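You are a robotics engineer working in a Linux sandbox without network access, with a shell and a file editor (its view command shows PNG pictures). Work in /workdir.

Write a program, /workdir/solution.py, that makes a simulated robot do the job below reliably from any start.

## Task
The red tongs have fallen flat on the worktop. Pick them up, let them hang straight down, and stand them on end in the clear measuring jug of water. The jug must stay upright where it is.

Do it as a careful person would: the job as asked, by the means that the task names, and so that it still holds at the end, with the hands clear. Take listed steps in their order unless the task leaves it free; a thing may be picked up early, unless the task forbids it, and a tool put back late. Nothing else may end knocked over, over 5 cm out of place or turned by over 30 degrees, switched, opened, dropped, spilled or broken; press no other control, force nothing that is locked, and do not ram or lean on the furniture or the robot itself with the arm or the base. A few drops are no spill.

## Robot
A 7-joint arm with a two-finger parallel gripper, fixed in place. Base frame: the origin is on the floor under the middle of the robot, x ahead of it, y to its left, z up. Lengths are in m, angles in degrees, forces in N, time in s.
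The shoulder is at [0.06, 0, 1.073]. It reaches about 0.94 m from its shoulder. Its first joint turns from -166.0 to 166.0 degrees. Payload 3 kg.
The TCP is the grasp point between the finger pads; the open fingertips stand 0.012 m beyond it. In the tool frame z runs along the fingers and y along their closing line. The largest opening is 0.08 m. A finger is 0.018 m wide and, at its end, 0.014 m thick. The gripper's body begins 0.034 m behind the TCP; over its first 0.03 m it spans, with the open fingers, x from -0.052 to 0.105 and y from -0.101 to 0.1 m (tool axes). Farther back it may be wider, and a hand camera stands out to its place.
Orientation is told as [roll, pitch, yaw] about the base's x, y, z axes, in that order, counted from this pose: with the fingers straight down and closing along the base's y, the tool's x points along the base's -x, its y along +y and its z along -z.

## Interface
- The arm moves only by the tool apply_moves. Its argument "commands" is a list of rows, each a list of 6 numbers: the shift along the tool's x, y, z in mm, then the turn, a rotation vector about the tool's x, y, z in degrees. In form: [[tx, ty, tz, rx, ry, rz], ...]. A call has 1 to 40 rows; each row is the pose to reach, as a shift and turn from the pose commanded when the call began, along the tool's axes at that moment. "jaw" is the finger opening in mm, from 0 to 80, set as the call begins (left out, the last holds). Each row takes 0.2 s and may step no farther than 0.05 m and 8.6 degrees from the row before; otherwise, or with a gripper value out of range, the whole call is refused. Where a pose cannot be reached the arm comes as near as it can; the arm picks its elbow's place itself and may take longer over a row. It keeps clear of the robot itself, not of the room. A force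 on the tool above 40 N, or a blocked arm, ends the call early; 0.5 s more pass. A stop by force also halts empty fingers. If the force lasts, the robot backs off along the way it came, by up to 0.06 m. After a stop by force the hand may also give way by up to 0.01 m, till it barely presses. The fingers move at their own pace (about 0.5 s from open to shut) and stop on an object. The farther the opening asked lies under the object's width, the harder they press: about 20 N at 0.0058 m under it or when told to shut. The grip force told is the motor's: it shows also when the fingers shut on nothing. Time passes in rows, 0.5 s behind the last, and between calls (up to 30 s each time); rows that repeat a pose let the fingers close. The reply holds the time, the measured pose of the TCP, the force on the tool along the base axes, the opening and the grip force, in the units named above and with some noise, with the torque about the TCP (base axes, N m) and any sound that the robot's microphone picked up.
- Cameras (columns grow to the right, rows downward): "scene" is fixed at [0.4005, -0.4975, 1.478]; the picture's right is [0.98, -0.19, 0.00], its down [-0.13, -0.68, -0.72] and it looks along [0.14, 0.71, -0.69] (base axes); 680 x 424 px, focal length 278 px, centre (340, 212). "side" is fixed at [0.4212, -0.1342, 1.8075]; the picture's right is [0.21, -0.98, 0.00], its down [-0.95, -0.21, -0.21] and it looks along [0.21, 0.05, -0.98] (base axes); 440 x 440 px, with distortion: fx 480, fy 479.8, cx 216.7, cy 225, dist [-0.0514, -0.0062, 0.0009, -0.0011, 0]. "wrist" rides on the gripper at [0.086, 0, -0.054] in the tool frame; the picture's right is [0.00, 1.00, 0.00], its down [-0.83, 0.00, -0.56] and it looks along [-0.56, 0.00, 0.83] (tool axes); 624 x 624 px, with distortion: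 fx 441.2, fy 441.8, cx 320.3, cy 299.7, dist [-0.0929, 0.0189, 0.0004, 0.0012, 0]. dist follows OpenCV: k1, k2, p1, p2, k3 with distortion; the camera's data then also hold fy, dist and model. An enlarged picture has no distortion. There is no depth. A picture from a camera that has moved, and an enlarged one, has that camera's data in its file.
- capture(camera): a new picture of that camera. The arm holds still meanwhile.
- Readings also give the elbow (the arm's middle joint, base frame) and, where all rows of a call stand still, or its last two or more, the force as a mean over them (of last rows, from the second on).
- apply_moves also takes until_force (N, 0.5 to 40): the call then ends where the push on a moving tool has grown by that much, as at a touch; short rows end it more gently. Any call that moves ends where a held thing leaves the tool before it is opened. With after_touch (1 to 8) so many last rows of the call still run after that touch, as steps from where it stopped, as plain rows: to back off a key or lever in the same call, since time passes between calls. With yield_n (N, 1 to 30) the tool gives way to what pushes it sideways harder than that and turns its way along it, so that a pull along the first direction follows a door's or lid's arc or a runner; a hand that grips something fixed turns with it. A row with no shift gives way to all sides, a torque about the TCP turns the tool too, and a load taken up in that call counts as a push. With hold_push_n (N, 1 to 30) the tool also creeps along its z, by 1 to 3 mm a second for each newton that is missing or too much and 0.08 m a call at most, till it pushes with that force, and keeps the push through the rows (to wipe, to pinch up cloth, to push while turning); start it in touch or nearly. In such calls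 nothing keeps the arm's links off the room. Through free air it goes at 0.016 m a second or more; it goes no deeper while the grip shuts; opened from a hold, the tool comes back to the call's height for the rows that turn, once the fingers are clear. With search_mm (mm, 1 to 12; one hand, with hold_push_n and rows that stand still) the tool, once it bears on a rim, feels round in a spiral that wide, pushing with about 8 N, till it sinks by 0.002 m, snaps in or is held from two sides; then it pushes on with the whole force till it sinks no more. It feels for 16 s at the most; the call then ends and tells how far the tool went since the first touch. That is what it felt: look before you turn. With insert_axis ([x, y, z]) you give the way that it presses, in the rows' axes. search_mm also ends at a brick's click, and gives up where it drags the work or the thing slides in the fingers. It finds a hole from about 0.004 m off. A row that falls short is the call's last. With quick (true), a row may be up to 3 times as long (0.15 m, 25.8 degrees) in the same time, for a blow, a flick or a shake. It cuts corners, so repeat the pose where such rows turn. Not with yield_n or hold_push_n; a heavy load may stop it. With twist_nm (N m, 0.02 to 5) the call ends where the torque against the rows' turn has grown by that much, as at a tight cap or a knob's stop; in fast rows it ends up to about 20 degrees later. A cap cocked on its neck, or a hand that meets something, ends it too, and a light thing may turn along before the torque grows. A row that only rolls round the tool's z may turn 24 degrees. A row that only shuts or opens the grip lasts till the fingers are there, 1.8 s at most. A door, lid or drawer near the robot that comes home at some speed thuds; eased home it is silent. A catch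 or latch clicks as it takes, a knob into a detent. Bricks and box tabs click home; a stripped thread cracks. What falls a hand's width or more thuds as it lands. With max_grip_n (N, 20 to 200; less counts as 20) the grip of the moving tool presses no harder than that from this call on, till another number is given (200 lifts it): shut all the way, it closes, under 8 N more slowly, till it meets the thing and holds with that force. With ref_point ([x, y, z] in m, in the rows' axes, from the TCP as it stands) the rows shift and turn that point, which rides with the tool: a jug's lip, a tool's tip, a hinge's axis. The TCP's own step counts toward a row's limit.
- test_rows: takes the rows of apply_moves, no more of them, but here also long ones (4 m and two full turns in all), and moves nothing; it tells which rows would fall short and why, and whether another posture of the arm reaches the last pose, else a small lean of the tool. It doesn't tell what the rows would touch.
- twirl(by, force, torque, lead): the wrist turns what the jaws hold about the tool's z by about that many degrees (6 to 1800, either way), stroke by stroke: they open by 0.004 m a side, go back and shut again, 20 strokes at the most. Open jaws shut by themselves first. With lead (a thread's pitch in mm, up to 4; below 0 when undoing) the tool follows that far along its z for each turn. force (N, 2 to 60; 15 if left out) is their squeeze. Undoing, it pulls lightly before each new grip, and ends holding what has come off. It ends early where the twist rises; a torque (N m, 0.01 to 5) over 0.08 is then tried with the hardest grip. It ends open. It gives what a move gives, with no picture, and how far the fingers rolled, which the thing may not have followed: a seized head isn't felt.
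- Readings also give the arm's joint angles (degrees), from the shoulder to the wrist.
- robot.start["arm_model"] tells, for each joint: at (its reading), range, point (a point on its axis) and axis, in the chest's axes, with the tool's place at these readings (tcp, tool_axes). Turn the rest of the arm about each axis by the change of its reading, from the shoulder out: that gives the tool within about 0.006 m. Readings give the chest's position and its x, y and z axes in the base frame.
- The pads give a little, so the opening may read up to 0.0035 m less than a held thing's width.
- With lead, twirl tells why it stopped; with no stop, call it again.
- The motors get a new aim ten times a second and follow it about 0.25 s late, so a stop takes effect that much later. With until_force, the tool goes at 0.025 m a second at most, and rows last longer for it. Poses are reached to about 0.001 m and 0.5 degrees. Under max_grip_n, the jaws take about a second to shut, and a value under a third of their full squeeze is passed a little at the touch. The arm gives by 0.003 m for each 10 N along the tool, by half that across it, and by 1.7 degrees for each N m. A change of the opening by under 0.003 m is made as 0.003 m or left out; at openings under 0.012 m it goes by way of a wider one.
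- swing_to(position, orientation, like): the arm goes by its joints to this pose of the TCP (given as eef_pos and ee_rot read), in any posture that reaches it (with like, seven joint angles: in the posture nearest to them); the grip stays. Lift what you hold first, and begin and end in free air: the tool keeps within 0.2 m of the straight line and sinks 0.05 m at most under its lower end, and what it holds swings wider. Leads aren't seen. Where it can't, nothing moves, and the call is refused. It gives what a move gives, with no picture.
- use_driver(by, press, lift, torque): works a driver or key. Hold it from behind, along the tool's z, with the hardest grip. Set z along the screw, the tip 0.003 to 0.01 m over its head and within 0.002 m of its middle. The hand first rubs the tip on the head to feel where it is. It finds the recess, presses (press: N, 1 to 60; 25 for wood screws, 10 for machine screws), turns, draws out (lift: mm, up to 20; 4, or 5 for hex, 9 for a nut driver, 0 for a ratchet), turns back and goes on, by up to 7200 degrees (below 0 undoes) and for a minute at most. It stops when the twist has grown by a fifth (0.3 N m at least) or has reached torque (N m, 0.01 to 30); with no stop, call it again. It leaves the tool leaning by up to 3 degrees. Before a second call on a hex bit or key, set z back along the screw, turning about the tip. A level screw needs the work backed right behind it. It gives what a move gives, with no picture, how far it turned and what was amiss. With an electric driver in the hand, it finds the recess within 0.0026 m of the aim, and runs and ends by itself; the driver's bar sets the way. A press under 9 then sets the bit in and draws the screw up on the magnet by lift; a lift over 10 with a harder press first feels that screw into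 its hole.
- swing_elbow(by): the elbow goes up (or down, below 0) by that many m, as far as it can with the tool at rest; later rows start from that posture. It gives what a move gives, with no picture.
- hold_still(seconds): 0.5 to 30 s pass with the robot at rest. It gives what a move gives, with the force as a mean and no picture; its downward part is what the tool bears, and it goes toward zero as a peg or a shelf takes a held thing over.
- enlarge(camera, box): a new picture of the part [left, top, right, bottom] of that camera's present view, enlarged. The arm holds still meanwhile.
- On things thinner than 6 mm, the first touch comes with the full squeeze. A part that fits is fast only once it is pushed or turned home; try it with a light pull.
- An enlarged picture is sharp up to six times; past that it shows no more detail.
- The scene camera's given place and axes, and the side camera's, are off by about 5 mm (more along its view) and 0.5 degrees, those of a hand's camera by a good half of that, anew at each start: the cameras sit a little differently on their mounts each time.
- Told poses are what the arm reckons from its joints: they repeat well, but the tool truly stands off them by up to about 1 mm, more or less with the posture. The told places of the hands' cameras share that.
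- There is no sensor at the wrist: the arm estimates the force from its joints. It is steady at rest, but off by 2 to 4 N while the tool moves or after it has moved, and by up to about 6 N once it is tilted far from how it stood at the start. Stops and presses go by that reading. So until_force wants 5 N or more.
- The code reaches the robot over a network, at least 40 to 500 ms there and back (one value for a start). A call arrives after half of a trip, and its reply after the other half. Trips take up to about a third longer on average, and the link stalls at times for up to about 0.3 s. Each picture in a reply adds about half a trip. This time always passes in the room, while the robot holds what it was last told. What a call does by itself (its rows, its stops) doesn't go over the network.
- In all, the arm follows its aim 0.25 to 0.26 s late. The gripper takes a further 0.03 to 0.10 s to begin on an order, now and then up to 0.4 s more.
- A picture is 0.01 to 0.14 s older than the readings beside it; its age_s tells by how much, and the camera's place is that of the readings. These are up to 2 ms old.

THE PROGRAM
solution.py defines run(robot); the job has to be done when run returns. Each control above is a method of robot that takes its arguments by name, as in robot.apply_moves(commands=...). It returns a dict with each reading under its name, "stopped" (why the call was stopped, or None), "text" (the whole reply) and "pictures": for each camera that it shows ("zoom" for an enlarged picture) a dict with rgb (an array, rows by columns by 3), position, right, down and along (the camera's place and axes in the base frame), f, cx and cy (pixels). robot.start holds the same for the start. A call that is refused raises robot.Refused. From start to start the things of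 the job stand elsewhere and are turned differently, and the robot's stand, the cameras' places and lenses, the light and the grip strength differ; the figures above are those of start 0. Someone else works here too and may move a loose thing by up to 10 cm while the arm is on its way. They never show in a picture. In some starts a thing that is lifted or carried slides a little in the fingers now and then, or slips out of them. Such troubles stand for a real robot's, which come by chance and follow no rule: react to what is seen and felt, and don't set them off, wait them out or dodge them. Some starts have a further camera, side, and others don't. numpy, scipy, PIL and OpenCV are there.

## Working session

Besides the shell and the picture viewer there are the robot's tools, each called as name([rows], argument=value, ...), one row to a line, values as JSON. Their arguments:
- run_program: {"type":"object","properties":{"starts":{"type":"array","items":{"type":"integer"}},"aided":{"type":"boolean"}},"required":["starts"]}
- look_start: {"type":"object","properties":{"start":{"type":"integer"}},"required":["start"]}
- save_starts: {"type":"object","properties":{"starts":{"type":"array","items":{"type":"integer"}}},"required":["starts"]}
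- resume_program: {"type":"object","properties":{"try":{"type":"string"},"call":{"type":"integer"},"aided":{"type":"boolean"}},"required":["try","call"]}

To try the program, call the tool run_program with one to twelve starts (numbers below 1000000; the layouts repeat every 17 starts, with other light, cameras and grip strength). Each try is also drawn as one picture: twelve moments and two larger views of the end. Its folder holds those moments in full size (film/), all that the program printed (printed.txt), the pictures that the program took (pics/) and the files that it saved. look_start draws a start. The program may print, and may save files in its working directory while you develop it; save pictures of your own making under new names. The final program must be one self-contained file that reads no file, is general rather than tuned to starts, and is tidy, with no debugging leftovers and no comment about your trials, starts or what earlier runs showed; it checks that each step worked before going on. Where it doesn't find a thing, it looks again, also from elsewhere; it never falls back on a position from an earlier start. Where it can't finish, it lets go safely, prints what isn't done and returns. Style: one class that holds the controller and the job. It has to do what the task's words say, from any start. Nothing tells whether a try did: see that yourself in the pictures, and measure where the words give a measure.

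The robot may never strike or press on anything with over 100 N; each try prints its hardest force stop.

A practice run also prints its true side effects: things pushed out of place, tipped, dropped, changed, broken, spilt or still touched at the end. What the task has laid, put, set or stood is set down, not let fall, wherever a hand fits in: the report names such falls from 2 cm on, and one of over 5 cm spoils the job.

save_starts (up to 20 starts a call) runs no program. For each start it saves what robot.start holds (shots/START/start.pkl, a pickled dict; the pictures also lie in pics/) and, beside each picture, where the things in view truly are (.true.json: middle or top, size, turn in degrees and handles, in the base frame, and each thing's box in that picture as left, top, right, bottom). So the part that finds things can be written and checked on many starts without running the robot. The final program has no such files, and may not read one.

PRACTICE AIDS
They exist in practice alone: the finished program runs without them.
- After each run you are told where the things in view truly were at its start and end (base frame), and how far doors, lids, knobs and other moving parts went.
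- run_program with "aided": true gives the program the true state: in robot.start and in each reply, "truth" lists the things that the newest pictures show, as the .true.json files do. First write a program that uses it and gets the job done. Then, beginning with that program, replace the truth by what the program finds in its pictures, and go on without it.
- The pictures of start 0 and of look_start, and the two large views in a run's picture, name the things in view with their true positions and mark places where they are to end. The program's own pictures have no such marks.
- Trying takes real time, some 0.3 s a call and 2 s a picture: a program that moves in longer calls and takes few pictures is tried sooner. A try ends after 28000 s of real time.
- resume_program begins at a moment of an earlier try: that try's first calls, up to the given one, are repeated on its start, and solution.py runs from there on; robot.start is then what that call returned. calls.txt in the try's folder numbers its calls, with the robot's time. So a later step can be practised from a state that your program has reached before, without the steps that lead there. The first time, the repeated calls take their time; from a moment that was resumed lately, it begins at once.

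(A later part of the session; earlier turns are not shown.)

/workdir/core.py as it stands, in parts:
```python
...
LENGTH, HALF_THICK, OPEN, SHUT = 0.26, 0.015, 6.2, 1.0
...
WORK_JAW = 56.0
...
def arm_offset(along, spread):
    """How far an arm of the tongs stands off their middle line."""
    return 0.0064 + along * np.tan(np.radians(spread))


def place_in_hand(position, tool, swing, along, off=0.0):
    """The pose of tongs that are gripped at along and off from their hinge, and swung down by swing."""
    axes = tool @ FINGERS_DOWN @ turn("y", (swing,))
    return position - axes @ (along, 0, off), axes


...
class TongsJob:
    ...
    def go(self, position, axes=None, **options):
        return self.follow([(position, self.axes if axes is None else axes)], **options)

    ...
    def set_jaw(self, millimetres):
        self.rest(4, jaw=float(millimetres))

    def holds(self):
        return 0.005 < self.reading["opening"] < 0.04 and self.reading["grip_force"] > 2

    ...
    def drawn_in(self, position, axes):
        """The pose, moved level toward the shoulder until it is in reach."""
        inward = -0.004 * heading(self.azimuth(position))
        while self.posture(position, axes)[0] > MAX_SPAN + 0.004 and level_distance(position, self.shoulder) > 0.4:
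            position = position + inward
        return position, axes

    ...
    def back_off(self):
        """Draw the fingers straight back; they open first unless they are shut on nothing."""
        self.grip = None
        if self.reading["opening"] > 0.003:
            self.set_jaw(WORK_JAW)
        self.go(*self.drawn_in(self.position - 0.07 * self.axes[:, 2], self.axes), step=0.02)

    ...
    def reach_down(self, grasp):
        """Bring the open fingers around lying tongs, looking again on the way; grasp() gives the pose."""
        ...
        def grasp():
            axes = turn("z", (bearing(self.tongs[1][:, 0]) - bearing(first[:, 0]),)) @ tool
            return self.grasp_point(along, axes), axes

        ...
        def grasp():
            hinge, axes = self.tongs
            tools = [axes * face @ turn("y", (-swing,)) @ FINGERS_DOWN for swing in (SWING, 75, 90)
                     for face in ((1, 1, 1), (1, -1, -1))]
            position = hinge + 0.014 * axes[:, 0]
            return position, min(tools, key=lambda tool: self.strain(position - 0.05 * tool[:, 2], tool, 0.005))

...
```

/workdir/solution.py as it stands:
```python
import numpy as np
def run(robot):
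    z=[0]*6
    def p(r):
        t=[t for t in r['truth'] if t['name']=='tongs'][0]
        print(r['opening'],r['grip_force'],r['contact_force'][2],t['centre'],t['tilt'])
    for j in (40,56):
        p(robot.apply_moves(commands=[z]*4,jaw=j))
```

```bash
cd /workdir; sed -n 700,960p core.py; cat debug.py; cat sm.py
```

```text
    def grasp_point(self, along, tool):
        """The TCP for a firm grasp of lying tongs, high enough for the lower fingertip."""
        hinge, axes = self.tongs
        point = hinge + along * axes[:, 0]
        lowest = self.top + 0.003 + abs(tool[2]) @ (0.009, WORK_JAW / 2000 + 0.005, 0.012)
        return np.r_[point[:2], max(point[2], lowest)]

    def hanging(self, tips, lean=0.0):
        """The hand's pose that has the held tongs hang to a point, leaning toward the robot by lean."""
        axes = turn("yz", (90 + lean, self.azimuth(tips) + 180))
        tool = axes @ self.grip[1].T
        return tips - LENGTH * axes[:, 0] - tool @ self.grip[0], tool

    def hanging_in_reach(self, tips, least=0.0):
        """The same with the least lean that the reach allows; in the jug, clear of its rim."""
        depth = max(0.0, self.top + JUG_RIM - tips[2]) if level_distance(tips, self.jug) < RIM_RADIUS else 0.0
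        for lean in np.arange(least, 40):
            inward = min(FINAL_OFFSET * least / FINAL_LEAN, RIM_RADIUS - 0.016 - depth * np.tan(np.radians(lean)))
            pose = self.hanging(tips - inward * heading(self.azimuth(tips)), lean)
            if self.posture(*pose)[0] < MAX_SPAN + 0.004:
                break
        return pose

    def held(self):
        """Hinge and axes of the held tongs."""
        return self.position + self.axes @ self.grip[0], self.axes @ self.grip[1]

    def tips(self):
        hinge, axes = self.held()
        return hinge + LENGTH * axes[:, 0]

    def in_jug(self):
        hinge, axes = self.tongs
        tips = hinge + LENGTH * axes[:, 0]
        return level_distance(tips, self.jug) < 0.045 and tips[2] < self.top + 0.03 and axes[2, 0] < -0.8

    # ------------------------------------------------------------------- steps

    def reach_down(self, grasp):
        """Bring the open fingers around lying tongs, looking again on the way; grasp() gives the pose."""
        position, axes = grasp()
        self.set_jaw(WORK_JAW)
        self.travel(np.r_[position[:2], self.top + 0.32], axes)
        for height, tolerance in ((0.16, 0.012), (0.055, 0.006), (0.0, 0.003)):
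            position, axes = grasp()
            path = self.vertical(position, axes, self.position[2], position[2] + height)
            guard = {"until_force": 9} if height < 0.1 else {}
            if not (self.follow(path, **guard) and self.tongs_stayed(tolerance)):
                return False
        return self.go(*grasp())

    def shift_tongs(self):
        """Lay the tongs where there is room and reach to raise them."""
        along, tool, new_hinge, spin = self.plan_shift()
        first = self.tongs[1]
        new_axes = turn("z", (bearing(first[:, 0]) + spin,))

        def grasp():
            axes = turn("z", (bearing(self.tongs[1][:, 0]) - bearing(first[:, 0]),)) @ tool
            return self.grasp_point(along, axes), axes

        if self.reach_down(grasp):
            self.set_jaw(0)
            self.rest()
            hinge, axes = self.tongs[0], self.face_up(self.tongs[1])
            start, start_axes = self.position, self.axes
            end_axes = new_axes @ axes.T @ start_axes
            end = new_hinge + new_axes @ axes.T @ (start - hinge) + 0.002 * UP
            path = [self.drawn_in(start + t * (end - start) + 0.03 * UP, turn("z", (t * spin,)) @ start_axes)
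                    for t in np.linspace(0, 1, 6)] + [(end + 0.015 * UP, end_axes)]
            if self.holds() and self.follow(path, step=0.02) and self.holds():
                self.go(end, end_axes, step=0.006, until_force=8)
                self.tongs = new_hinge, new_axes
                self.slack = min(0.04, self.slack + 0.006)
            elif self.holds():
                self.go(np.r_[self.position[:2], end[2]], step=0.006, until_force=8)

    def topple(self):
        """Tip tongs that rest on one arm back onto their face."""
        def astride():
            point = self.middle(self.tongs) * (1, 1, 0) + (self.top + 0.042) * UP
            poses = [(point, hand(bearing(self.tongs[1][:, 0]) + flip)) for flip in (0, 180)]
            return min(poses, key=lambda pose: self.hand_trouble(*pose))

        if self.reach_down(astride):
            ends = [self.position + side * self.axes[:, 1] for side in (0.055, -0.055)]
            self.go(min(ends, key=lambda end: 5 * self.hand_trouble(end, self.axes) - self.on_map(self.room, end)),
                    step=0.008, until_force=8)

    def take_upright(self):
        """Grip tongs that stand on their tips."""
        def grasp():
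            hinge, axes = self.tongs
            tools = [axes * face @ turn("y", (-swing,)) @ FINGERS_DOWN for swing in (SWING, 75, 90)
                     for face in ((1, 1, 1), (1, -1, -1))]
            position = hinge + 0.014 * axes[:, 0]
            return position, min(tools, key=lambda tool: self.strain(position - 0.05 * tool[:, 2], tool, 0.005))

        self.set_jaw(WORK_JAW)
        position, tool = grasp()
        self.travel(position - 0.14 * tool[:, 2], tool)
        for distance, tolerance in ((0.1, 0.015), (0.045, 0.008)):
            position, tool = grasp()
            if not (self.go(position - distance * tool[:, 2], tool) and self.tongs_stayed(tolerance)):
                return False
        self.way = [grasp()]
        if not self.follow(self.way, step=0.012):
            return False
        self.set_jaw(0)
        self.rest()
        return self.holds()

    def raise_tongs(self):
        """Pinch the tongs by the hinge, raise them on their tips so that they swing down, and grip."""
        def grasp():
            yaw = bearing(self.tongs[1][:, 0])
            return self.swing_point(self.tongs[0], yaw, 0), hand(yaw)

        if not self.reach_down(grasp):
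            return False
        self.set_jaw(PINCH_JAW + 10)
        self.set_jaw(PINCH_JAW)
        if not self.holds() or 1000 * self.reading["opening"] < PINCH_JAW - 1:
            return False
        hinge, yaw = self.tongs[0], bearing(self.tongs[1][:, 0])
        self.way = [(self.swing_point(hinge, yaw, angle), self.axes) for angle in np.arange(0, SWING + 1, 4)]
        if not (self.follow(self.way) and self.holds()):
            return False
        self.set_jaw(0)
        self.rest()
        return self.holds()

    def bring_near(self):
        """Take the slanting tongs to the jug's side, low over bare worktop, and turn their tips toward the robot."""
        axes = hand(bearing(-self.axes[:, 0]))
        tips = np.r_[self.tips()[:2], self.top + CARRY_HEIGHT]
        position = tips - axes @ self.axes.T @ (self.tips() - self.position)
        if not (self.go(*self.drawn_in(position, axes), step=0.015) and self.holds()):
            return False
        path = self.plan_way()
        self.way += path
        return self.follow(path, step=0.03) and self.measure_grip(self.look())

    def hang_straight(self):
        """Tilt the hand until the tongs are seen to hang straight down."""
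        tips = np.r_[self.position[:2], self.top + CARRY_HEIGHT]
        for _ in range(4):
            self.go(*self.hanging_in_reach(tips), step=0.02)
            if not self.measure_grip(self.look()):
                return False
            if angle_between(self.hanging_in_reach(tips)[1], self.axes) < 3:
                return True
        return False

    def carry_to(self, point):
        """Lift the tips over the rim's height and take them across to a point."""
        start, end = self.tips(), np.r_[point[:2], self.top + JUG_RIM + CARRY_HEIGHT]
        lifted = np.r_[start[:2], end[2]]
        tips = np.r_[np.linspace(start, lifted, int(abs(end[2] - start[2]) / 0.02) + 2)[1:],
                     np.linspace(lifted, end, int(level_distance(start, end) / 0.025) + 2)[1:]]
        return self.follow([self.hanging_in_reach(p) for p in tips], step=0.03) and self.holds()

    def over_jug(self, tolerance):
        """Look, and note how the tongs hang and where the jug is. True if their tips are over its middle."""
        view = self.look()
        if not self.measure_grip(view):
            return False
        point, score = self.spot_jug(view, self.jug, 0.16)
        if score < 0.48:
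            return False
        self.jug = point
        return level_distance(self.tips(), point) < tolerance

    def lower_into_jug(self):
        """Lower the tips to the jug's floor, and lean the tongs to just short of the rim."""
        floor, rim = self.top + JUG_FLOOR, self.top + JUG_RIM

        def pose(height):
            lean = np.interp(height, (floor + 0.02, floor + 0.06), (FINAL_LEAN, 0))
            return self.hanging_in_reach(np.r_[self.jug[:2], height], lean)

        if not (self.follow([pose(rim + 0.025), pose(rim - 0.025)], step=0.01, until_force=8) and self.over_jug(0.025)):
            return False
        self.follow([pose(z) for z in np.linspace(rim - 0.03, floor + 0.02, 12)], until_force=8)
        for _ in range(3):
            if not (self.measure_grip(self.look()) and self.tips()[2] < floor + 0.04):
                return False
            self.follow([pose(floor - 0.002)], step=0.002, until_force=5)
            if self.tips()[2] < floor + 0.015:
                return self.holds()
        return False

    def stand_in_jug(self):
        """Take the gripped tongs into the jug. True when they rest on its floor, ready to be let go."""
        if not (self.measure_grip(self.look()) and self.bring_near() and self.hang_straight()):
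            return False
        origin = self.tips()
        for attempt in range(1, 9):
            if self.carry_to(self.jug) and self.over_jug(0.012) and self.lower_into_jug():
                return True
            if attempt % 2 == 0 and self.holds():
                self.carry_to(origin)
                self.over_jug(0)
            if not self.holds():
                break
        return False

    def let_go(self):
        """Let the tongs open and settle before the fingers leave them."""
        self.set_jaw(1000 * self.reading["opening"] + 5)
        self.set_jaw(30)

    def lay_down(self):
        """Take the tongs back the way they came, and let them swing flat onto the worktop."""
        gaps = [np.linalg.norm(p - self.position) + 0.002 * angle_between(a, self.axes) for p, a in self.way]
        self.follow(self.way[int(np.argmin(gaps))::-1], step=0.015, until_force=12)
        self.grip = None

    def next_step(self):
        """Do what the tongs' pose calls for, and clear the hand. Returns where to look for them then."""
        hinge, axes = self.tongs
        self.way = []
        upright, tilt = axes[2, 0] < -0.8, np.degrees(np.arccos(min(1.0, abs(axes[2, 2]))))
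        if not upright and tilt > 50:
            self.topple()
        elif not upright and (tilt > 6 or self.swing_trouble(hinge, bearing(axes[:, 0])) > 0.002 + self.slack):
            self.shift_tongs()
        elif (self.take_upright() if upright else self.raise_tongs()) and self.stand_in_jug():
            self.let_go()
        elif self.holds() and self.way:
            self.lay_down()
        near = self.middle(self.tongs if self.grip is None else self.held())
        self.back_off()
        return near

    def search(self):
        return self.survey(0.7) or self.survey(0.85) or self.survey(0.6, everywhere=True)

    def run(self):
        found = self.search()
        for _ in range(30):
            if not found or self.in_jug():
                break
            found = self.find_tongs(self.next_step()) or self.search()
        if not found:
            print("Not done: I can't see the tongs or the jug.")
        elif not self.in_jug():
            print("Not done: the tongs don't stand in the jug.")
        else:
            print("Done: the tongs stand in the jug.")


def run(robot):
    TongsJob(robot).run()


# ---- development logging
import pickle, time, traceback
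_log=open('log.txt','w'); _views=[]; _depth=[0]
def L(*a): _log.write('  '*_depth[0]+' '.join(str(x) for x in a)+'\n'); _log.flush()
def _f(x,n=3): return '['+' '.join(f'{v:.{n}f}' for v in np.ravel(x))+']'
class _Proxy:
    def __init__(s,r): s._r=r; s.start=r.start; s.Refused=r.Refused; s.truth={}; s.n=0; s.note(r.start)
    def note(s,r):
        for t in r.get('truth') or []:
            if 'centre' in t and t['name'] in('tongs','measuring jug'):
                o=s.truth.get(t['name'])
                if o and t['name']!='tongs' and np.linalg.norm(np.subtract(o['centre'],t['centre']))>0.0015: L('!!JUG moved',o['centre'],t['centre'],t['tilt'])
                s.truth[t['name']]=t
    def __getattr__(s,k):
        f=getattr(s._r,k)
        def g(**kw):
            s.n+=1
            try: r=f(**kw)
            except s.Refused as e: L('!!REFUSED',k,e); raise
            s.note(r)
            if r.get('stopped'): L('!!STOP',s.n,k,r['stopped'][:90],_f(r['eef_pos']),'F',_f(r['contact_force'],1),'o',r['opening'],kw.get('until_force'))
            return r
        return g
def _state(j):
    r=j.reading; t=j.robot.truth.get('tongs')
    return f"#{j.robot.n} t{r['clock']:.0f} o{1000*r['opening']:.1f} g{r['grip_force']:.0f} p{_f(r['eef_pos'])} q{_f(np.array(r['joint angles'])[[2,3,4,6]],0)}"+(f" T{_f(t['centre'])} y{t['yaw']:.0f} tl{t['tilt']} z{t['foot_top_z'][0]}" if t else '')
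def _pose(p): return 'None' if p is None else f"h{_f(p[0],4)} e1{_f(p[1][:,0],2)} e3z{p[1][2,2]:.2f} yaw{bearing(p[1][:,0]):.1f}"
def _wrap(name,extra=None):
    f=getattr(TongsJob,name)
    def g(j,*a,**k):
        _depth[0]+=1
        try: r=f(j,*a,**k)
        finally: _depth[0]-=1
        L(name,r if isinstance(r,(bool,np.bool_,type(None))) else '',extra(j,r) if extra else '',_state(j)); return r
    setattr(TongsJob,name,g)
def _grip(j,r):
    if j.grip is None: return ''
    h,A=j.grip; return f"a{np.degrees(np.arctan2(A[2,0],-A[0,0])):.1f} s{-1000*h@A[:,0]:.1f} off{-1000*h@A[:,2]:.1f} y{1000*h[1]:.1f} side{np.degrees(A[1,0]):.1f} tips{_f(j.tips())} tilt{np.degrees(np.arccos(min(1,-j.held()[1][2,0]))):.1f}"
_wrap('survey',lambda j,r:f"top{j.top} jug{j.jug}")
for n in('find_tongs','tongs_stayed'): _wrap(n,lambda j,r:_pose(j.tongs))
_wrap('measure_grip',_grip); _wrap('over_jug',lambda j,r:_f(j.jug))
_wrap('plan_shift',lambda j,r:f"along{r[0]} tz{r[1][2,2]:.2f} to{_f(r[2])} spin{r[3]}")
for n in('reach_down','shift_tongs','raise_tongs','bring_near','hang_straight','carry_to','lower_into_jug','stand_in_jug','let_go','back_off','topple','take_upright','lay_down','touch_floor'):
    if hasattr(TongsJob,n): _wrap(n)
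_sjaw=TongsJob.set_jaw
def _sj2(j,mm):
    _sjaw(j,mm)
    if mm==PINCH_JAW: L('pinch',_state(j))
TongsJob.set_jaw=_sj2
_fit=fit_tongs
def fit_tongs(*a):
    r=_fit(*a); L(f'fit {r[3]:.2f} sp{r[2]:.1f} e1z{r[1][2,0]:.2f} e3z{r[1][2,2]:.2f}'); return r
_spot=TongsJob.spot_jug
def _sj(j,*a):
    r=_spot(j,*a)
    if r[1]>0.45 or a[2]<0.2: L('jug?',_f(r[0][:2]),round(float(r[1]),2))
    return r
TongsJob.spot_jug=_sj
_follow=TongsJob.follow
def _fo(j,poses,*a,**k):
    r=_follow(j,poses,*a,**k)
    if not r and not j.reading['stopped']: L('!!SHORT',_f(poses[-1][0]),_state(j),j.reading['joint angles'],[l for l in j.reading['text'].split('\n') if 'reach' in l])
    return r
TongsJob.follow=_fo
_look=TongsJob.look
def _lk(j):
    v=_look(j); _views.append(dict(n=j.robot.n,reading={k:j.reading[k] for k in('eef_pos','ee_rot','opening','grip_force')},mount=list(j.mount),top=j.top,jug=j.jug,truth=dict(j.robot.truth)))
    pickle.dump(_views,open('views.pkl','wb')); return v
TongsJob.look=_lk
def run(robot):
    try: TongsJob(_Proxy(robot)).run()
    except Exception: L(traceback.format_exc()); raise
import sys,glob,re
for d in sorted(glob.glob(f'runs/{sys.argv[1]}_start*'),key=lambda d:int(d.split('start')[1])):
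    L=open(d+'/log.txt').read().split('\n'); out=[]
    for l in L:
        w=l.split()
        if not w: continue
        n=re.search(r'#(\d+)',l); n=n.group(1) if n else ''
        if w[0] in('shift_tongs','topple','lay_down'): out.append(w[0][:5]+'#'+n)
        elif w[0] in('survey',): out.append('survey'+w[1][0])
        elif w[0] in('raise_tongs','take_upright','stand_in_jug'): out.append(w[0][:5]+w[1][0]+'#'+n)
        elif w[0] in('find_tongs','measure_grip','bring_near','hang_straight','carry_to','lower_into_jug','over_jug','reach_down') and w[1]!='True': out.append(f'{w[0][:7]}{w[1][0]}#{n}')
        elif w[0].startswith('!!'):
            if 'as much as was asked' in l and l.rstrip().endswith(' 5'): continue
            out.append(w[0]+(w[1]+('(left)' if 'left the tool' in l else '(force)' if 'force' in l else '(?)') if w[0]=='!!STOP' else n))
        elif w[0]=='Traceback': out.append('CRASH')
    hs=[re.search(r'tilt([\d.]+)',L[i-1]) for i,l in enumerate(L) if l.strip().startswith('hang_straight True')]
    last=[l for l in L if l.startswith('find_tongs')]
    tl=re.search(r'tl(\d+)',last[-1]) if last else None; e=re.search(r'e1\[(.*?)\]',last[-1]) if last else None
    import math
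    print(d.split('start')[1],' '.join(out),'| hang',[h.group(1) for h in hs if h],'tl',tl and abs(int(tl.group(1))-90),'seen',e and round(math.degrees(math.asin(min(1,math.hypot(*map(float,e.group(1).split()[:2])))))))
```

```bash
cd /workdir; cp core.py core_v2.py; python - <<'E'
s=open('core.py').read()
def rep(a,b):
    global s
    assert s.count(a)==1,(s.count(a),a)
    s=s.replace(a,b)
rep('''        """Let the tongs open and settle before the fingers leave them."""
        self.set_jaw(1000 * self.reading["opening"] + 5)
        self.set_jaw(30)
''','''        """Open in small steps, so that the tongs spread and settle on their tips between the fingers."""
        for jaw in np.arange(1000 * self.reading["opening"] + 5, 34, 3.5):
            self.set_jaw(jaw)
''')
rep('''        """Lower the tips to the jug's floor, and lean the tongs to just short of the rim."""''',
    '''        """Lower the tips until they touch the jug's floor, checking the grip on the way."""''')
rep('''def place_in_hand(''','''def jaw_around(along):
    """The jaws' gap (mm) that clears the free tongs at a place along them."""
    return float(np.clip(2000 * arm_offset(along, OPEN) + 32, WORK_JAW, 78))


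def place_in_hand(''')
rep('''(0.009, WORK_JAW / 2000 + 0.005, 0.012)''','''(0.009, jaw_around(along) / 2000 + 0.005, 0.012)''')
rep('''    def reach_down(self, grasp):''','''    def reach_down(self, grasp, jaw=WORK_JAW):''')
rep('''        position, axes = grasp()
        self.set_jaw(WORK_JAW)
''','''        position, axes = grasp()
        self.set_jaw(jaw)
''')
rep('''        if self.reach_down(grasp):
            self.set_jaw(0)''','''        if self.reach_down(grasp, jaw_around(along)):
            self.set_jaw(0)''')
rep('''                self.go(np.r_[self.position[:2], end[2]], step=0.006, until_force=8)
''','''                self.go(np.r_[self.position[:2], end[2]], step=0.006, until_force=8)
            if self.holds():
                self.set_jaw(jaw_around(along))
''')
rep('''        if self.reading["opening"] > 0.003:
            self.set_jaw(WORK_JAW)
        self.go(*self.drawn_in(self.position - 0.07''','''        if 3 < 1000 * self.reading["opening"] < WORK_JAW - 3:
            self.set_jaw(WORK_JAW)
        self.go(*self.drawn_in(self.position - 0.07''')
open('core.py','w').write(s)
E
cat core.py debug.py > solution.py; python -c "import ast;ast.parse(open('solution.py').read())"; ls runs | tail -5
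```

```text
023_start141
024_start134
025_start141
026_start134
027_start134
```

run_program(starts=[144,145,146,147,148,149,150,151,152,153,154,155], aided=true)

```text
start 144: the program ran to its end; ended at 277 s after 157 calls; force stops 0; side effects: none; picture: runs/028_start144/film.png
truly, at the start (base frame, m): tongs middle [0.717, 0.23, 0.915], turned -177.0 degrees; measuring jug top [0.889, -0.268, 0.904], turned 83.0 degrees
truly, at the end (base frame, m): tongs middle [0.871, -0.277, 1.039], turned -94.0 degrees; measuring jug middle [0.891, -0.253, 0.972], turned 83.0 degrees; kitchen scale middle [0.84, -0.52, 0.909], turned -86.0 degrees; lid middle [1.14, -0.46, 1.167], turned -70.0 degrees; kitchen scale tare button middle [0.758, -0.581, 0.919], slid to -0.0 (shut 0.0, open 0.002)
truly, parts that move: kitchen scale tare button slides from 0 (shut) to 2 (open) mm: -0 at the start, -0 to -0 on the way, -0 at the end
Done: the tongs stand in the jug.

start 145: the program ran to its end; ended at 205 s after 125 calls; force stops 0; side effects: none; picture: runs/028_start145/film.png
truly, at the start (base frame, m): tongs middle [0.796, 0.29, 0.915], turned -75.0 degrees; measuring jug middle [0.776, -0.133, 0.972], turned -80.0 degrees
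truly, at the end (base frame, m): tongs middle [0.771, -0.14, 1.039], turned -107.0 degrees; measuring jug middle [0.776, -0.132, 0.972], turned -79.0 degrees
truly, parts that move: right middle cupboard door turns from 0 (shut) to 108 (open) degrees: 0 at the start, 0 to 0 on the way, 0 at the end; kitchen scale tare button slides from 0 (shut) to 2 (open) mm: -0 at the start, -0 to -0 on the way, -0 at the end
Done: the tongs stand in the jug.

start 146: the program ran to its end; ended at 201 s after 123 calls; force stops 0; side effects: none; picture: runs/028_start146/film.png
truly, at the start (base frame, m): tongs middle [0.269, 0.476, 0.915], turned -80.0 degrees; kitchen scale middle [0.679, 0.156, 0.909], turned -41.0 degrees; kitchen scale tare button middle [0.664, 0.055, 0.919], slid to -0.0 (shut 0.0, open 0.002); measuring jug middle [0.593, 0.45, 0.972], turned -127.0 degrees; lid middle [0.849, 0.41, 1.167], turned -25.0 degrees; sunflower oil bottle middle [0.849, 0.41, 1.036], turned -25.0 degrees
truly, at the end (base frame, m): tongs middle [0.615, 0.451, 1.039], turned -50.0 degrees; lid middle [0.849, 0.41, 1.167], turned -25.0 degrees; measuring jug middle [0.593, 0.45, 0.972], turned -127.0 degrees; sunflower oil bottle middle [0.849, 0.41, 1.036], turned -25.0 degrees; kitchen scale middle [0.679, 0.156, 0.909], turned -41.0 degrees; air fryer temperature dial middle [0.985, 0.243, 1.13], turned to 0.0 degrees (shut 0.0, open 270.0)
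truly, parts that move: kitchen scale tare button slides from 0 (shut) to 2 (open) mm: -0 at the start, -0 to -0 on the way, -0 at the end; air fryer temperature dial turns from 0 (shut) to 270 (open) degrees: 0 at the start, 0 to 0 on the way, 0 at the end; air fryer timer dial turns from 0 (shut) to 270 (open) degrees: 0 at the start, 0 to 0 on the way, 0 at the end; dial turns from 0 (shut) to 355 (open) degrees: 0 at the start, 0 to 0 on the way, 0 at the end
Done: the tongs stand in the jug.

start 147: the program ran to its end; ended at 1148 s after 611 calls; force stops 0; side effects: none; picture: runs/028_start147/film.png
truly, at the start (base frame, m): tongs middle [0.665, 0.122, 0.915], turned 135.0 degrees; measuring jug middle [0.62, -0.183, 0.972], turned 42.0 degrees; kitchen scale tare button middle [0.658, -0.481, 0.919], slid to -0.0 (shut 0.0, open 0.002); kitchen scale middle [0.74, -0.42, 0.909], turned -86.0 degrees
truly, at the end (base frame, m): tongs middle [0.696, 0.188, 0.937], turned -75.0 degrees
truly, parts that move: kitchen scale tare button slides from 0 (shut) to 2 (open) mm: -0 at the start, -0 to -0 on the way, -0 at the end
Not done: the tongs don't stand in the jug.

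start 148: the program ran to its end; ended at 163 s after 110 calls; force stops 0; side effects: none; picture: runs/028_start148/film.png
truly, at the start (base frame, m): tongs middle [0.663, 0.109, 0.915], turned 117.0 degrees
truly, at the end (base frame, m): tongs middle [0.805, -0.216, 1.039], turned -90.0 degrees; measuring jug middle [0.801, -0.212, 0.972], turned -141.0 degrees; kitchen scale tare button middle [0.758, -0.481, 0.919], slid to -0.0 (shut 0.0, open 0.002); kitchen scale middle [0.84, -0.42, 0.909], turned -86.0 degrees
truly, parts that move: right middle cupboard door turns from 0 (shut) to 108 (open) degrees: 0 at the start, 0 to 0 on the way, 0 at the end; kitchen scale tare button slides from 0 (shut) to 2 (open) mm: -0 at the start, -0 to -0 on the way, -0 at the end; top pan unit pan drawer slides from 0 (shut) to 475 (open) mm: 0 at the start, 0 to 0 on the way, 0 at the end
Done: the tongs stand in the jug.

start 149: the program ran to its end; ended at 256 s after 152 calls; force stops 0; side effects: none; picture: runs/028_start149/film.png
truly, at the start (base frame, m): tongs middle [0.635, 0.29, 0.913], turned -46.0 degrees
truly, at the end (base frame, m): tongs middle [0.649, -0.244, 1.039], turned -104.0 degrees; measuring jug middle [0.651, -0.216, 0.972], turned 104.0 degrees
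truly, parts that move: kitchen scale tare button slides from 0 (shut) to 2 (open) mm: -0 at the start, -0 to -0 on the way, -0 at the end; right middle cupboard door turns from 0 (shut) to 108 (open) degrees: 0 at the start, 0 to 0 on the way, 0 at the end
Done: the tongs stand in the jug.

start 150: the program ran to its end; ended at 219 s after 130 calls; force stops 0; side effects: none; picture: runs/028_start150/film.png
truly, at the start (base frame, m): tongs middle [0.789, 0.249, 0.915], turned -62.0 degrees; measuring jug top [0.9, -0.147, 0.904], turned 15.0 degrees
truly, at the end (base frame, m): tongs middle [0.892, -0.166, 1.039], turned -107.0 degrees; measuring jug middle [0.914, -0.144, 0.972], turned 16.0 degrees; lid middle [1.14, -0.41, 1.167], turned -70.0 degrees; kitchen scale middle [0.84, -0.47, 0.909], turned -86.0 degrees
truly, parts that move: right middle cupboard door turns from 0 (shut) to 108 (open) degrees: 0 at the start, 0 to 0 on the way, 0 at the end
Done: the tongs stand in the jug.

start 151: the program ran to its end; ended at 173 s after 115 calls; force stops 0; side effects: none; picture: runs/028_start151/film.png
truly, at the start (base frame, m): tongs middle [0.704, 0.28, 0.915], turned -86.0 degrees; measuring jug middle [0.653, -0.275, 0.972], turned -15.0 degrees
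truly, at the end (base frame, m): tongs middle [0.636, -0.288, 1.039], turned -136.0 degrees; measuring jug middle [0.653, -0.275, 0.972], turned -15.0 degrees
truly, parts that move: kitchen scale tare button slides from 0 (shut) to 2 (open) mm: -0 at the start, -0 to -0 on the way, -0 at the end
Done: the tongs stand in the jug.

start 152: the program ran to its end; ended at 256 s after 139 calls; force stops 0; side effects: none; picture: runs/028_start152/film.png
truly, at the start (base frame, m): tongs middle [0.621, 0.422, 0.915], turned -87.0 degrees; measuring jug middle [0.686, 0.149, 0.972], turned 75.0 degrees
truly, at the end (base frame, m): tongs middle [0.68, 0.121, 1.039], turned -77.0 degrees; measuring jug middle [0.686, 0.149, 0.972], turned 75.0 degrees
truly, parts that move: kitchen scale tare button slides from 0 (shut) to 2 (open) mm: -0 at the start, -0 to -0 on the way, -0 at the end; left middle cupboard door turns from 0 (shut) to 108 (open) degrees: 0 at the start, 0 to 0 on the way, 0 at the end
Done: the tongs stand in the jug.

start 153: the program ran to its end; ended at 280 s after 153 calls; force stops 0; side effects: none; picture: runs/028_start153/film.png
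truly, at the start (base frame, m): tongs middle [0.751, 0.059, 0.915], turned 71.0 degrees; measuring jug middle [0.632, -0.286, 0.972], turned 5.0 degrees
truly, at the end (base frame, m): tongs middle [0.604, -0.293, 1.039], turned -126.0 degrees; measuring jug middle [0.632, -0.286, 0.972], turned 5.0 degrees
truly, parts that move: kitchen scale tare button slides from 0 (shut) to 2 (open) mm: -0 at the start, -0 to -0 on the way, -0 at the end
Done: the tongs stand in the jug.

start 154: the program ran to its end; ended at 181 s after 108 calls; force stops 0; side effects: none; picture: runs/028_start154/film.png
truly, at the start (base frame, m): tongs middle [0.158, 0.72, 0.915], turned -45.0 degrees; measuring jug top [0.611, 0.477, 0.904], turned 26.0 degrees
truly, at the end (base frame, m): tongs middle [0.621, 0.458, 1.039], turned -58.0 degrees; lid middle [0.849, 0.481, 1.167], turned -25.0 degrees; measuring jug middle [0.625, 0.482, 0.972], turned 26.0 degrees; sunflower oil bottle middle [0.849, 0.481, 1.036], turned -25.0 degrees; kitchen scale middle [0.679, 0.226, 0.909], turned -41.0 degrees; kitchen scale tare button middle [0.664, 0.125, 0.919], slid to -0.0 (shut 0.0, open 0.002)
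truly, parts that move: kitchen scale tare button slides from 0 (shut) to 2 (open) mm: -0 at the start, -0 to -0 on the way, -0 at the end; dial turns from 0 (shut) to 355 (open) degrees: 0 at the start, 0 to 0 on the way, 0 at the end
Done: the tongs stand in the jug.

start 155: the program ran to its end; ended at 201 s after 124 calls; force stops 0; side effects: none; picture: runs/028_start155/film.png
truly, at the start (base frame, m): tongs middle [0.642, 0.253, 0.915], turned -45.0 degrees; measuring jug middle [0.685, -0.151, 0.972], turned 154.0 degrees
truly, at the end (base frame, m): tongs middle [0.696, -0.176, 1.039], turned -99.0 degrees; measuring jug middle [0.685, -0.151, 0.972], turned 154.0 degrees
truly, parts that move: kitchen scale tare button slides from 0 (shut) to 2 (open) mm: -0 at the start, -0 to -0 on the way, -0 at the end; right middle cupboard door turns from 0 (shut) to 108 (open) degrees: 0 at the start, 0 to 0 on the way, 0 at the end
Done: the tongs stand in the jug.
```

```bash
cd /workdir; python sm.py 028; grep -v '^ *fit' runs/028_start147/log.txt | cut -c1-230 | head -70
```

```text
144 surveyT shift#46 !!STOP71(left) raiseF#71 !!STOP97(left) raiseF#97 raiseT#125 standT#144 | hang ['0.2'] tl 0 seen 1
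145 surveyT reach_dF#38 shift#38 shift#66 raiseT#93 standT#112 | hang ['0.2'] tl 0 seen 0
146 surveyT reach_dF#38 shift#38 shift#64 raiseT#91 standT#110 | hang ['0.4'] tl 0 seen 0
147 surveyT reach_dF#42 raiseF#42 shift#69 raiseT#96 !!STOP106(left) carry_tF#106 standF#106 reach_dF#126 toppl#126 reach_dF#145 toppl#145 reach_dF#163 toppl#163 reach_dF#181 toppl#181 reach_dF#199 toppl#199 reach_dF#218 toppl#218 reach_dF#237 toppl#237 reach_dF#255 toppl#255 reach_dF#273 toppl#273 reach_dF#291 toppl#291 reach_dF#309 toppl#309 reach_dF#327 toppl#327 reach_dF#345 toppl#345 reach_dF#364 toppl#364 reach_dF#382 toppl#382 reach_dF#400 toppl#400 reach_dF#418 toppl#418 reach_dF#436 toppl#436 reach_dF#455 toppl#455 reach_dF#473 toppl#473 reach_dF#491 toppl#491 reach_dF#510 toppl#510 reach_dF#528 toppl#528 reach_dF#546 toppl#546 reach_dF#564 toppl#564 reach_dF#583 toppl#583 reach_dF#602 toppl#602 | hang ['0.2'] tl 0 seen 83
148 surveyT shift#51 raiseT#78 standT#97 | hang ['0.4'] tl 0 seen 0
149 surveyT shift#48 reach_dF#66 raiseF#66 shift#93 raiseT#120 standT#139 | hang ['0.3'] tl 0 seen 0
150 surveyT reach_dF#43 shift#43 shift#71 raiseT#98 standT#117 | hang ['0.1'] tl 0 seen 0
151 surveyT shift#56 raiseT#83 standT#102 | hang ['0.2'] tl 0 seen 0
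152 surveyT shift#54 !!STOP79(left) raiseF#79 raiseT#107 standT#126 | hang ['0.7'] tl 0 seen 0
153 surveyT shift#47 reach_dF#66 raiseF#66 shift#94 raiseT#121 standT#140 | hang ['0.1'] tl 0 seen 0
154 surveyT shift#49 raiseT#76 standT#95 | hang ['0.2'] tl 0 seen 0
155 surveyT shift#47 reach_dF#65 raiseF#65 raiseT#92 standT#111 | hang ['0.3'] tl 0 seen 1
  jug? [0.610 -0.192] 0.78
    jug? [0.620 -0.134] 0.2
    jug? [0.612 -0.194] 0.56
  find_tongs True h[0.7662 0.0426 0.9146] e1[-0.70 0.71 0.00] e3z1.00 yaw134.7 #33 t49 o80.0 g0 p[0.614 0.024 1.288] q[-19 120 -11 -172] T[0.665 0.122 0.915] y135 tl0 z0.9
survey True top0.8992897496267015 jug[ 0.61168468 -0.19435091  0.89928975] #33 t49 o80.0 g0 p[0.614 0.024 1.288] q[-19 120 -11 -172] T[0.665 0.122 0.915] y135 tl0 z0.9
    tongs_stayed True h[0.7654 0.0415 0.9147] e1[-0.70 0.71 0.00] e3z1.00 yaw134.7 #39 t59 o56.0 g0 p[0.752 0.056 1.085] q[1 80 -0 -130] T[0.665 0.122 0.915] y135 tl0 z0.9
    tongs_stayed False h[0.7654 0.0415 0.9147] e1[-0.70 0.71 0.00] e3z1.00 yaw134.7 #42 t65 o56.0 g0 p[0.752 0.054 0.980] q[1 89 -1 -130] T[0.717 0.177 0.915] y146 tl0 z0.9
  reach_down False  #42 t65 o56.0 g0 p[0.752 0.054 0.980] q[1 89 -1 -130] T[0.717 0.177 0.915] y146 tl0 z0.9
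raise_tongs False  #42 t65 o56.0 g0 p[0.752 0.054 0.980] q[1 89 -1 -130] T[0.717 0.177 0.915] y146 tl0 z0.9
back_off None  #43 t67 o56.0 g0 p[0.752 0.054 1.049] q[2 84 -1 -130] T[0.717 0.177 0.915] y146 tl0 z0.9
  jug? [0.612 -0.194] 0.56
  jug? [0.618 -0.134] 0.18
find_tongs True h[0.8333 0.1198 0.9152] e1[-0.84 0.55 0.00] e3z1.00 yaw146.7 #51 t76 o56.0 g0 p[0.578 0.194 1.288] q[-3 120 -2 -179] T[0.717 0.177 0.915] y146 tl0 z0.9
  plan_shift  along0.08 tz-1.00 to[0.767 0.071 0.914] spin-40.0 #51 t76 o56.0 g0 p[0.578 0.194 1.288] q[-3 120 -2 -179] T[0.717 0.177 0.915] y146 tl0 z0.9
    tongs_stayed True h[0.8302 0.1201 0.9153] e1[-0.83 0.55 0.00] e3z1.00 yaw146.5 #57 t91 o62.0 g0 p[0.766 0.164 1.076] q[-4 67 1 46] T[0.717 0.177 0.915] y146 tl0 z0.9
    tongs_stayed True h[0.8304 0.1199 0.9153] e1[-0.83 0.55 0.00] e3z1.00 yaw146.4 #60 t97 o62.0 g0 p[0.763 0.165 0.971] q[-4 78 1 46] T[0.717 0.177 0.915] y146 tl0 z0.9
    tongs_stayed True h[0.8292 0.1210 0.9153] e1[-0.83 0.55 0.00] e3z1.00 yaw146.4 #63 t101 o62.0 g0 p[0.763 0.165 0.915] q[-4 81 2 46] T[0.717 0.177 0.915] y146 tl0 z0.9
  reach_down True  #64 t103 o62.0 g0 p[0.762 0.166 0.916] q[-4 81 2 46] T[0.717 0.177 0.915] y146 tl0 z0.9
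shift_tongs None  #69 t112 o62.1 g0 p[0.745 0.148 0.916] q[-10 90 7 82] T[0.717 0.186 0.915] y107 tl0 z0.9
back_off None  #70 t114 o62.1 g0 p[0.744 0.148 0.986] q[-11 87 6 82] T[0.717 0.186 0.915] y107 tl0 z0.9
  jug? [0.618 -0.152] 0.22
  jug? [0.670 -0.068] 0.07
find_tongs True h[0.7705 0.0692 0.9144] e1[-0.30 0.95 0.01] e3z1.00 yaw107.4 #78 t127 o62.1 g0 p[0.623 0.256 1.288] q[-1 108 -0 -180] T[0.717 0.186 0.915] y107 tl0 z0.9
    tongs_stayed True h[0.7689 0.0680 0.9145] e1[-0.30 0.95 0.01] e3z1.00 yaw107.3 #84 t137 o56.1 g0 p[0.764 0.087 1.085] q[-1 75 0 -101] T[0.717 0.186 0.915] y107 tl0 z0.9
    tongs_stayed True h[0.7686 0.0683 0.9145] e1[-0.30 0.95 0.01] e3z1.00 yaw107.3 #87 t143 o56.1 g0 p[0.762 0.086 0.979] q[-0 85 0 -100] T[0.717 0.186 0.915] y107 tl0 z0.9
    tongs_stayed True h[0.7686 0.0685 0.9145] e1[-0.30 0.95 0.01] e3z1.00 yaw107.2 #90 t147 o56.1 g0 p[0.762 0.086 0.924] q[0 88 0 -100] T[0.717 0.186 0.915] y107 tl0 z0.9
  reach_down True  #91 t148 o56.1 g0 p[0.762 0.086 0.924] q[0 88 0 -100] T[0.717 0.186 0.915] y107 tl0 z0.9
  pinch #93 t152 o20.0 g10 p[0.762 0.086 0.925] q[0 88 0 -100] T[0.721 0.187 0.915] y104 tl0 z0.9
raise_tongs True  #96 t158 o16.1 g27 p[0.728 0.195 1.123] q[4 74 -2 -90] T[0.709 0.252 1.025] y96 tl60 z0.9
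  measure_grip True a60.3 s12.2 off-2.1 y1.3 side-0.3 tips[0.692 0.314 0.908] tilt29.7 #98 t159 o16.1 g27 p[0.728 0.195 1.123] q[4 74 -2 -90] T[0.709 0.252 1.025] y96 tl60 z0.9
    measure_grip True a60.5 s12.4 off-2.0 y1.4 side-0.2 tips[0.611 0.057 0.929] tilt29.5 #102 t165 o15.9 g27 p[0.732 0.034 1.144] q[8 79 -3 -165] T[0.673 0.044 1.046] y158 tl60 z0.921
  bring_near True  #102 t165 o15.9 g27 p[0.732 0.034 1.144] q[8 79 -3 -165] T[0.673 0.044 1.046] y158 tl60 z0.921
    measure_grip True a60.5 s12.6 off-2.6 y1.3 side-0.1 tips[0.733 0.034 0.929] tilt0.2 #105 t168 o15.9 g28 p[0.734 0.036 1.177] q[9 107 -5 -173] T[0.730 0.034 1.062] y96 tl89 z0.926
  hang_straight True  #105 t168 o15.9 g28 p[0.734 0.036 1.177] q[9 107 -5 -173] T[0.730 0.034 1.062] y96 tl89 z0.926
    !!STOP 106 apply_moves stopped in row 4: the held thing left the tool; the commanded pose is now the measured one [0.734 0.035 1.247] F [-1.1 -1.2 2.2] o 0.0 None
  carry_to False  #106 t170 o0.0 g22 p[0.734 0.035 1.247] q[9 98 -4 -175] T[0.695 0.189 0.970] y-75 tl90 z0.938
stand_in_jug False  #106 t170 o0.0 g22 p[0.734 0.035 1.247] q[9 98 -4 -175] T[0.695 0.189 0.970] y-75 tl90 z0.938
back_off None  #107 t171 o0.0 g22 p[0.700 0.035 1.307] q[9 96 -2 -176] T[0.696 0.188 0.937] y-75 tl90 z0.9
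  jug? [0.608 -0.142] 0.3
  jug? [0.608 -0.196] 0.57
find_tongs True h[0.6645 0.3087 0.9161] e1[0.25 -0.96 0.08] e3z0.08 yaw-75.2 #114 t178 o56.4 g0 p[0.649 -0.063 1.287] q[2 114 0 -180] T[0.696 0.188 0.937] y-75 tl90 z0.9
    tongs_stayed True h[0.6643 0.3107 0.9159] e1[0.24 -0.97 0.08] e3z0.08 yaw-75.8 #120 t192 o56.4 g0 p[0.695 0.193 1.101] q[-19 88 6 88] T[0.696 0.188 0.937] y-75 tl90 z0.9
    tongs_stayed True h[0.6638 0.3142 0.9156] e1[0.24 -0.97 0.08] e3z0.08 yaw-76.1 #123 t198 o56.4 g0 p[0.695 0.194 0.996] q[-18 97 8 88] T[0.696 0.188 0.937] y-75 tl90 z0.9
    tongs_stayed False h[0.6475 0.3748 0.9104] e1[0.24 -0.97 0.08] e3z0.08 yaw-75.9 #126 t203 o56.4 g0 p[0.695 0.197 0.941] q[-17 100 10 88] T[0.696 0.188 0.937] y-75 tl90 z0.9
  reach_down False  #126 t203 o56.4 g0 p[0.695 0.197 0.941] q[-17 100 10 88] T[0.696 0.188 0.937] y-75 tl90 z0.9
topple None  #126 t203 o56.4 g0 p[0.695 0.197 0.941] q[-17 100 10 88] T[0.696 0.188 0.937] y-75 tl90 z0.9
back_off None  #127 t204 o56.4 g0 p[0.694 0.198 1.011] q[-17 96 8 89] T[0.696 0.188 0.937] y-75 tl90 z0.9
  jug? [0.632 -0.148] 0.26
  jug? [0.596 -0.060] 0.02
find_tongs True h[0.6649 0.3097 0.9135] e1[0.25 -0.96 0.13] e3z0.07 yaw-75.6 #136 t220 o56.4 g0 p[0.560 0.311 1.287] q[-15 114 -6 -176] T[0.696 0.188 0.937] y-75 tl90 z0.9
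    tongs_stayed True h[0.6633 0.3126 0.9132] e1[0.25 -0.96 0.13] e3z0.07 yaw-75.6 #142 t234 o56.4 g0 p[0.694 0.194 1.101] q[-19 88 7 89] T[0.696 0.188 0.937] y-75 tl90 z0.9
    tongs_stayed False h[0.6602 0.3255 0.9114] e1[0.24 -0.96 0.13] e3z0.06 yaw-75.9 #145 t240 o56.4 g0 p[0.692 0.197 0.997] q[-18 97 8 88] T[0.696 0.188 0.937] y-75 tl90 z0.9
  reach_down False  #145 t240 o56.4 g0 p[0.692 0.197 0.997] q[-18 97 8 88] T[0.696 0.188 0.937] y-75 tl90 z0.9
topple None  #145 t240 o56.4 g0 p[0.692 0.197 0.997] q[-18 97 8 88] T[0.696 0.188 0.937] y-75 tl90 z0.9
back_off None  #146 t242 o56.4 g0 p[0.693 0.197 1.067] q[-18 92 7 89] T[0.696 0.188 0.937] y-75 tl90 z0.9
  jug? [0.610 -0.194] 0.33
  jug? [0.642 -0.054] 0.05
find_tongs True h[0.6649 0.3094 0.9139] e1[0.25 -0.96 0.11] e3z0.07 yaw-75.5 #154 t255 o56.4 g0 p[0.577 0.269 1.287] q[-6 115 -3 -178] T[0.696 0.188 0.937] y-75 tl90 z0.9
    tongs_stayed True h[0.6637 0.3117 0.9136] e1[0.25 -0.96 0.11] e3z0.07 yaw-75.6 #160 t269 o56.4 g0 p[0.695 0.194 1.101] q[-18 87 7 89] T[0.696 0.188 0.937] y-75 tl90 z0.9
    tongs_stayed False h[0.6620 0.3203 0.9126] e1[0.24 -0.96 0.11] e3z0.07 yaw-76.0 #163 t275 o56.4 g0 p[0.693 0.196 0.996] q[-17 97 8 88] T[0.696 0.188 0.937] y-75 tl90 z0.9
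  reach_down False  #163 t275 o56.4 g0 p[0.693 0.196 0.996] q[-17 97 8 88] T[0.696 0.188 0.937] y-75 tl90 z0.9
topple None  #163 t275 o56.4 g0 p[0.693 0.196 0.996] q[-17 97 8 88] T[0.696 0.188 0.937] y-75 tl90 z0.9
back_off None  #164 t277 o56.4 g0 p[0.693 0.196 1.066] q[-17 91 7 89] T[0.696 0.188 0.937] y-75 tl90 z0.9
  jug? [0.608 -0.152] 0.33
  jug? [0.646 -0.070] 0.05
find_tongs True h[0.6650 0.3094 0.9141] e1[0.25 -0.96 0.11] e3z0.07 yaw-75.5 #172 t290 o56.4 g0 p[0.580 0.264 1.288] q[-6 115 -2 -178] T[0.696 0.188 0.937] y-75 tl90 z0.9
    tongs_stayed True h[0.6636 0.3116 0.9139] e1[0.25 -0.96 0.11] e3z0.07 yaw-75.7 #178 t304 o56.4 g0 p[0.694 0.194 1.101] q[-17 87 6 89] T[0.696 0.188 0.937] y-75 tl90 z0.9
    tongs_stayed False h[0.6619 0.3199 0.9129] e1[0.24 -0.96 0.11] e3z0.07 yaw-76.0 #181 t310 o56.4 g0 p[0.691 0.196 0.997] q[-18 97 8 88] T[0.696 0.188 0.937] y-75 tl90 z0.9
  reach_down False  #181 t310 o56.4 g0 p[0.691 0.196 0.997] q[-18 97 8 88] T[0.696 0.188 0.937] y-75 tl90 z0.9
topple None  #181 t310 o56.4 g0 p[0.691 0.196 0.997] q[-18 97 8 88] T[0.696 0.188 0.937] y-75 tl90 z0.9
```

View /workdir/runs/028_start147/film.png

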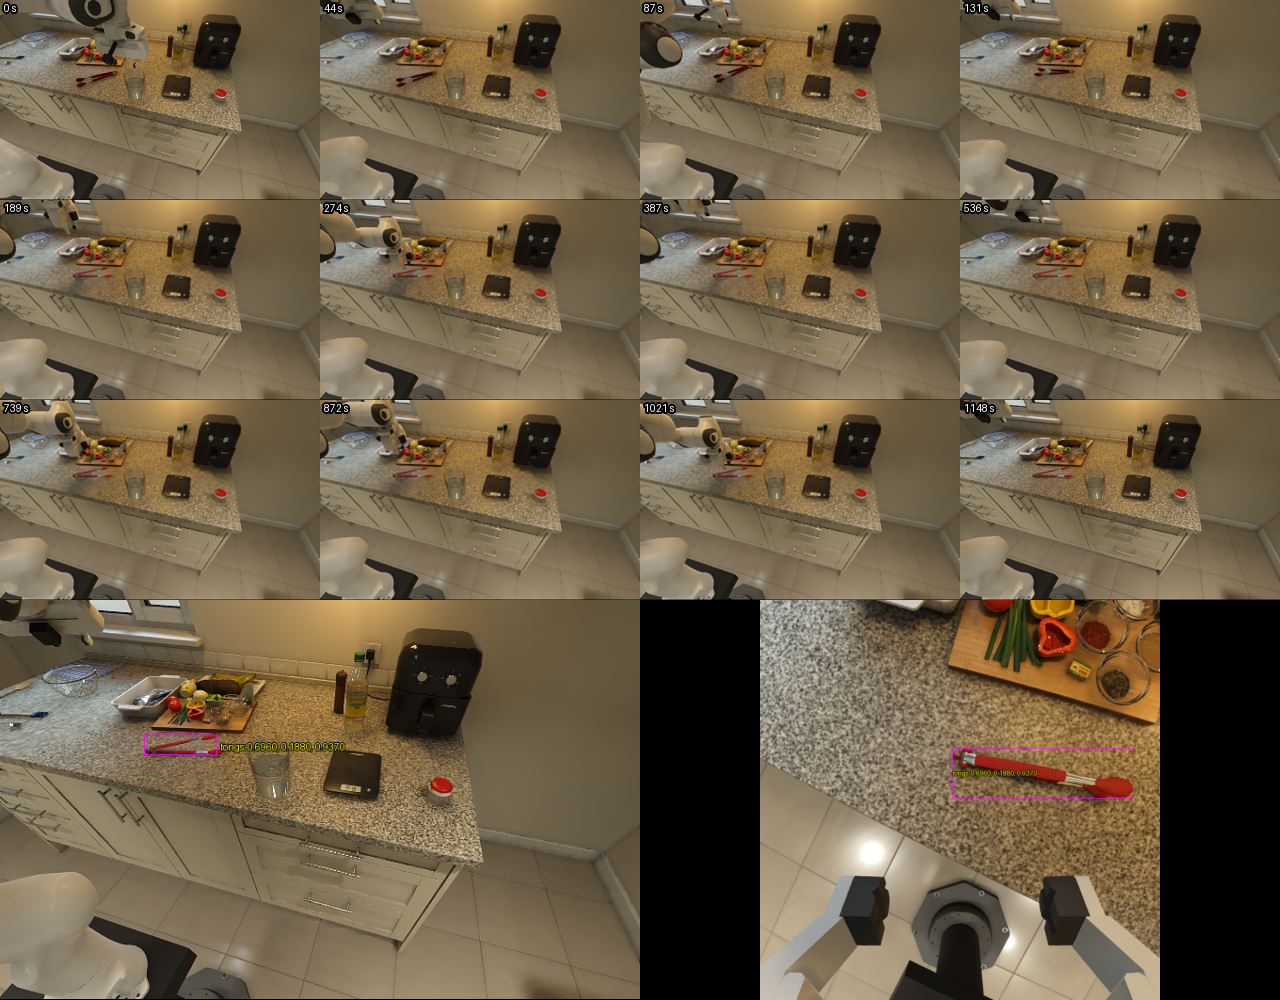

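```bash
cd /workdir; python - <<'E'
s=open('core.py').read()
def rep(a,b):
    global s
    assert s.count(a)==1,(s.count(a),a)
    s=s.replace(a,b)
rep('''    def reach_down(self, grasp, jaw=WORK_JAW):''','''    def reach_down(self, grasp, jaw=WORK_JAW, looks=3):''')
rep('''        for height, tolerance in ((0.16, 0.012), (0.055, 0.006), (0.0, 0.003)):''','''        for height, tolerance in ((0.16, 0.012), (0.055, 0.006), (0.0, 0.003))[:looks]:''')
rep('''                return False
        return self.go(*grasp())
''','''                return False
        return self.go(*grasp(), until_force=9)
''')
rep('''        if self.reach_down(astride):''','''        if self.reach_down(astride, 76, looks=1):''')
rep('''for side in (0.055, -0.055)]''','''for side in (0.065, -0.065)]''')
open('core.py','w').write(s)
E
cat core.py debug.py > solution.py
```

```text
(no output)
```

run_program(starts=[147], aided=true)

```text
start 147: the program ran to its end; ended at 123 s after 83 calls; force stops 0; side effects: none; picture: runs/029_start147/film.png
truly, at the start (base frame, m): tongs middle [0.665, 0.122, 0.915], turned 135.0 degrees; measuring jug middle [0.62, -0.183, 0.972], turned 42.0 degrees; kitchen scale tare button middle [0.658, -0.481, 0.919], slid to -0.0 (shut 0.0, open 0.002); kitchen scale middle [0.74, -0.42, 0.909], turned -86.0 degrees
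truly, at the end (base frame, m): tongs middle [0.605, -0.205, 1.039], turned -114.0 degrees; measuring jug middle [0.62, -0.183, 0.972], turned 43.0 degrees
truly, parts that move: kitchen scale tare button slides from 0 (shut) to 2 (open) mm: -0 at the start, -0 to -0 on the way, -0 at the end
Done: the tongs stand in the jug.
```

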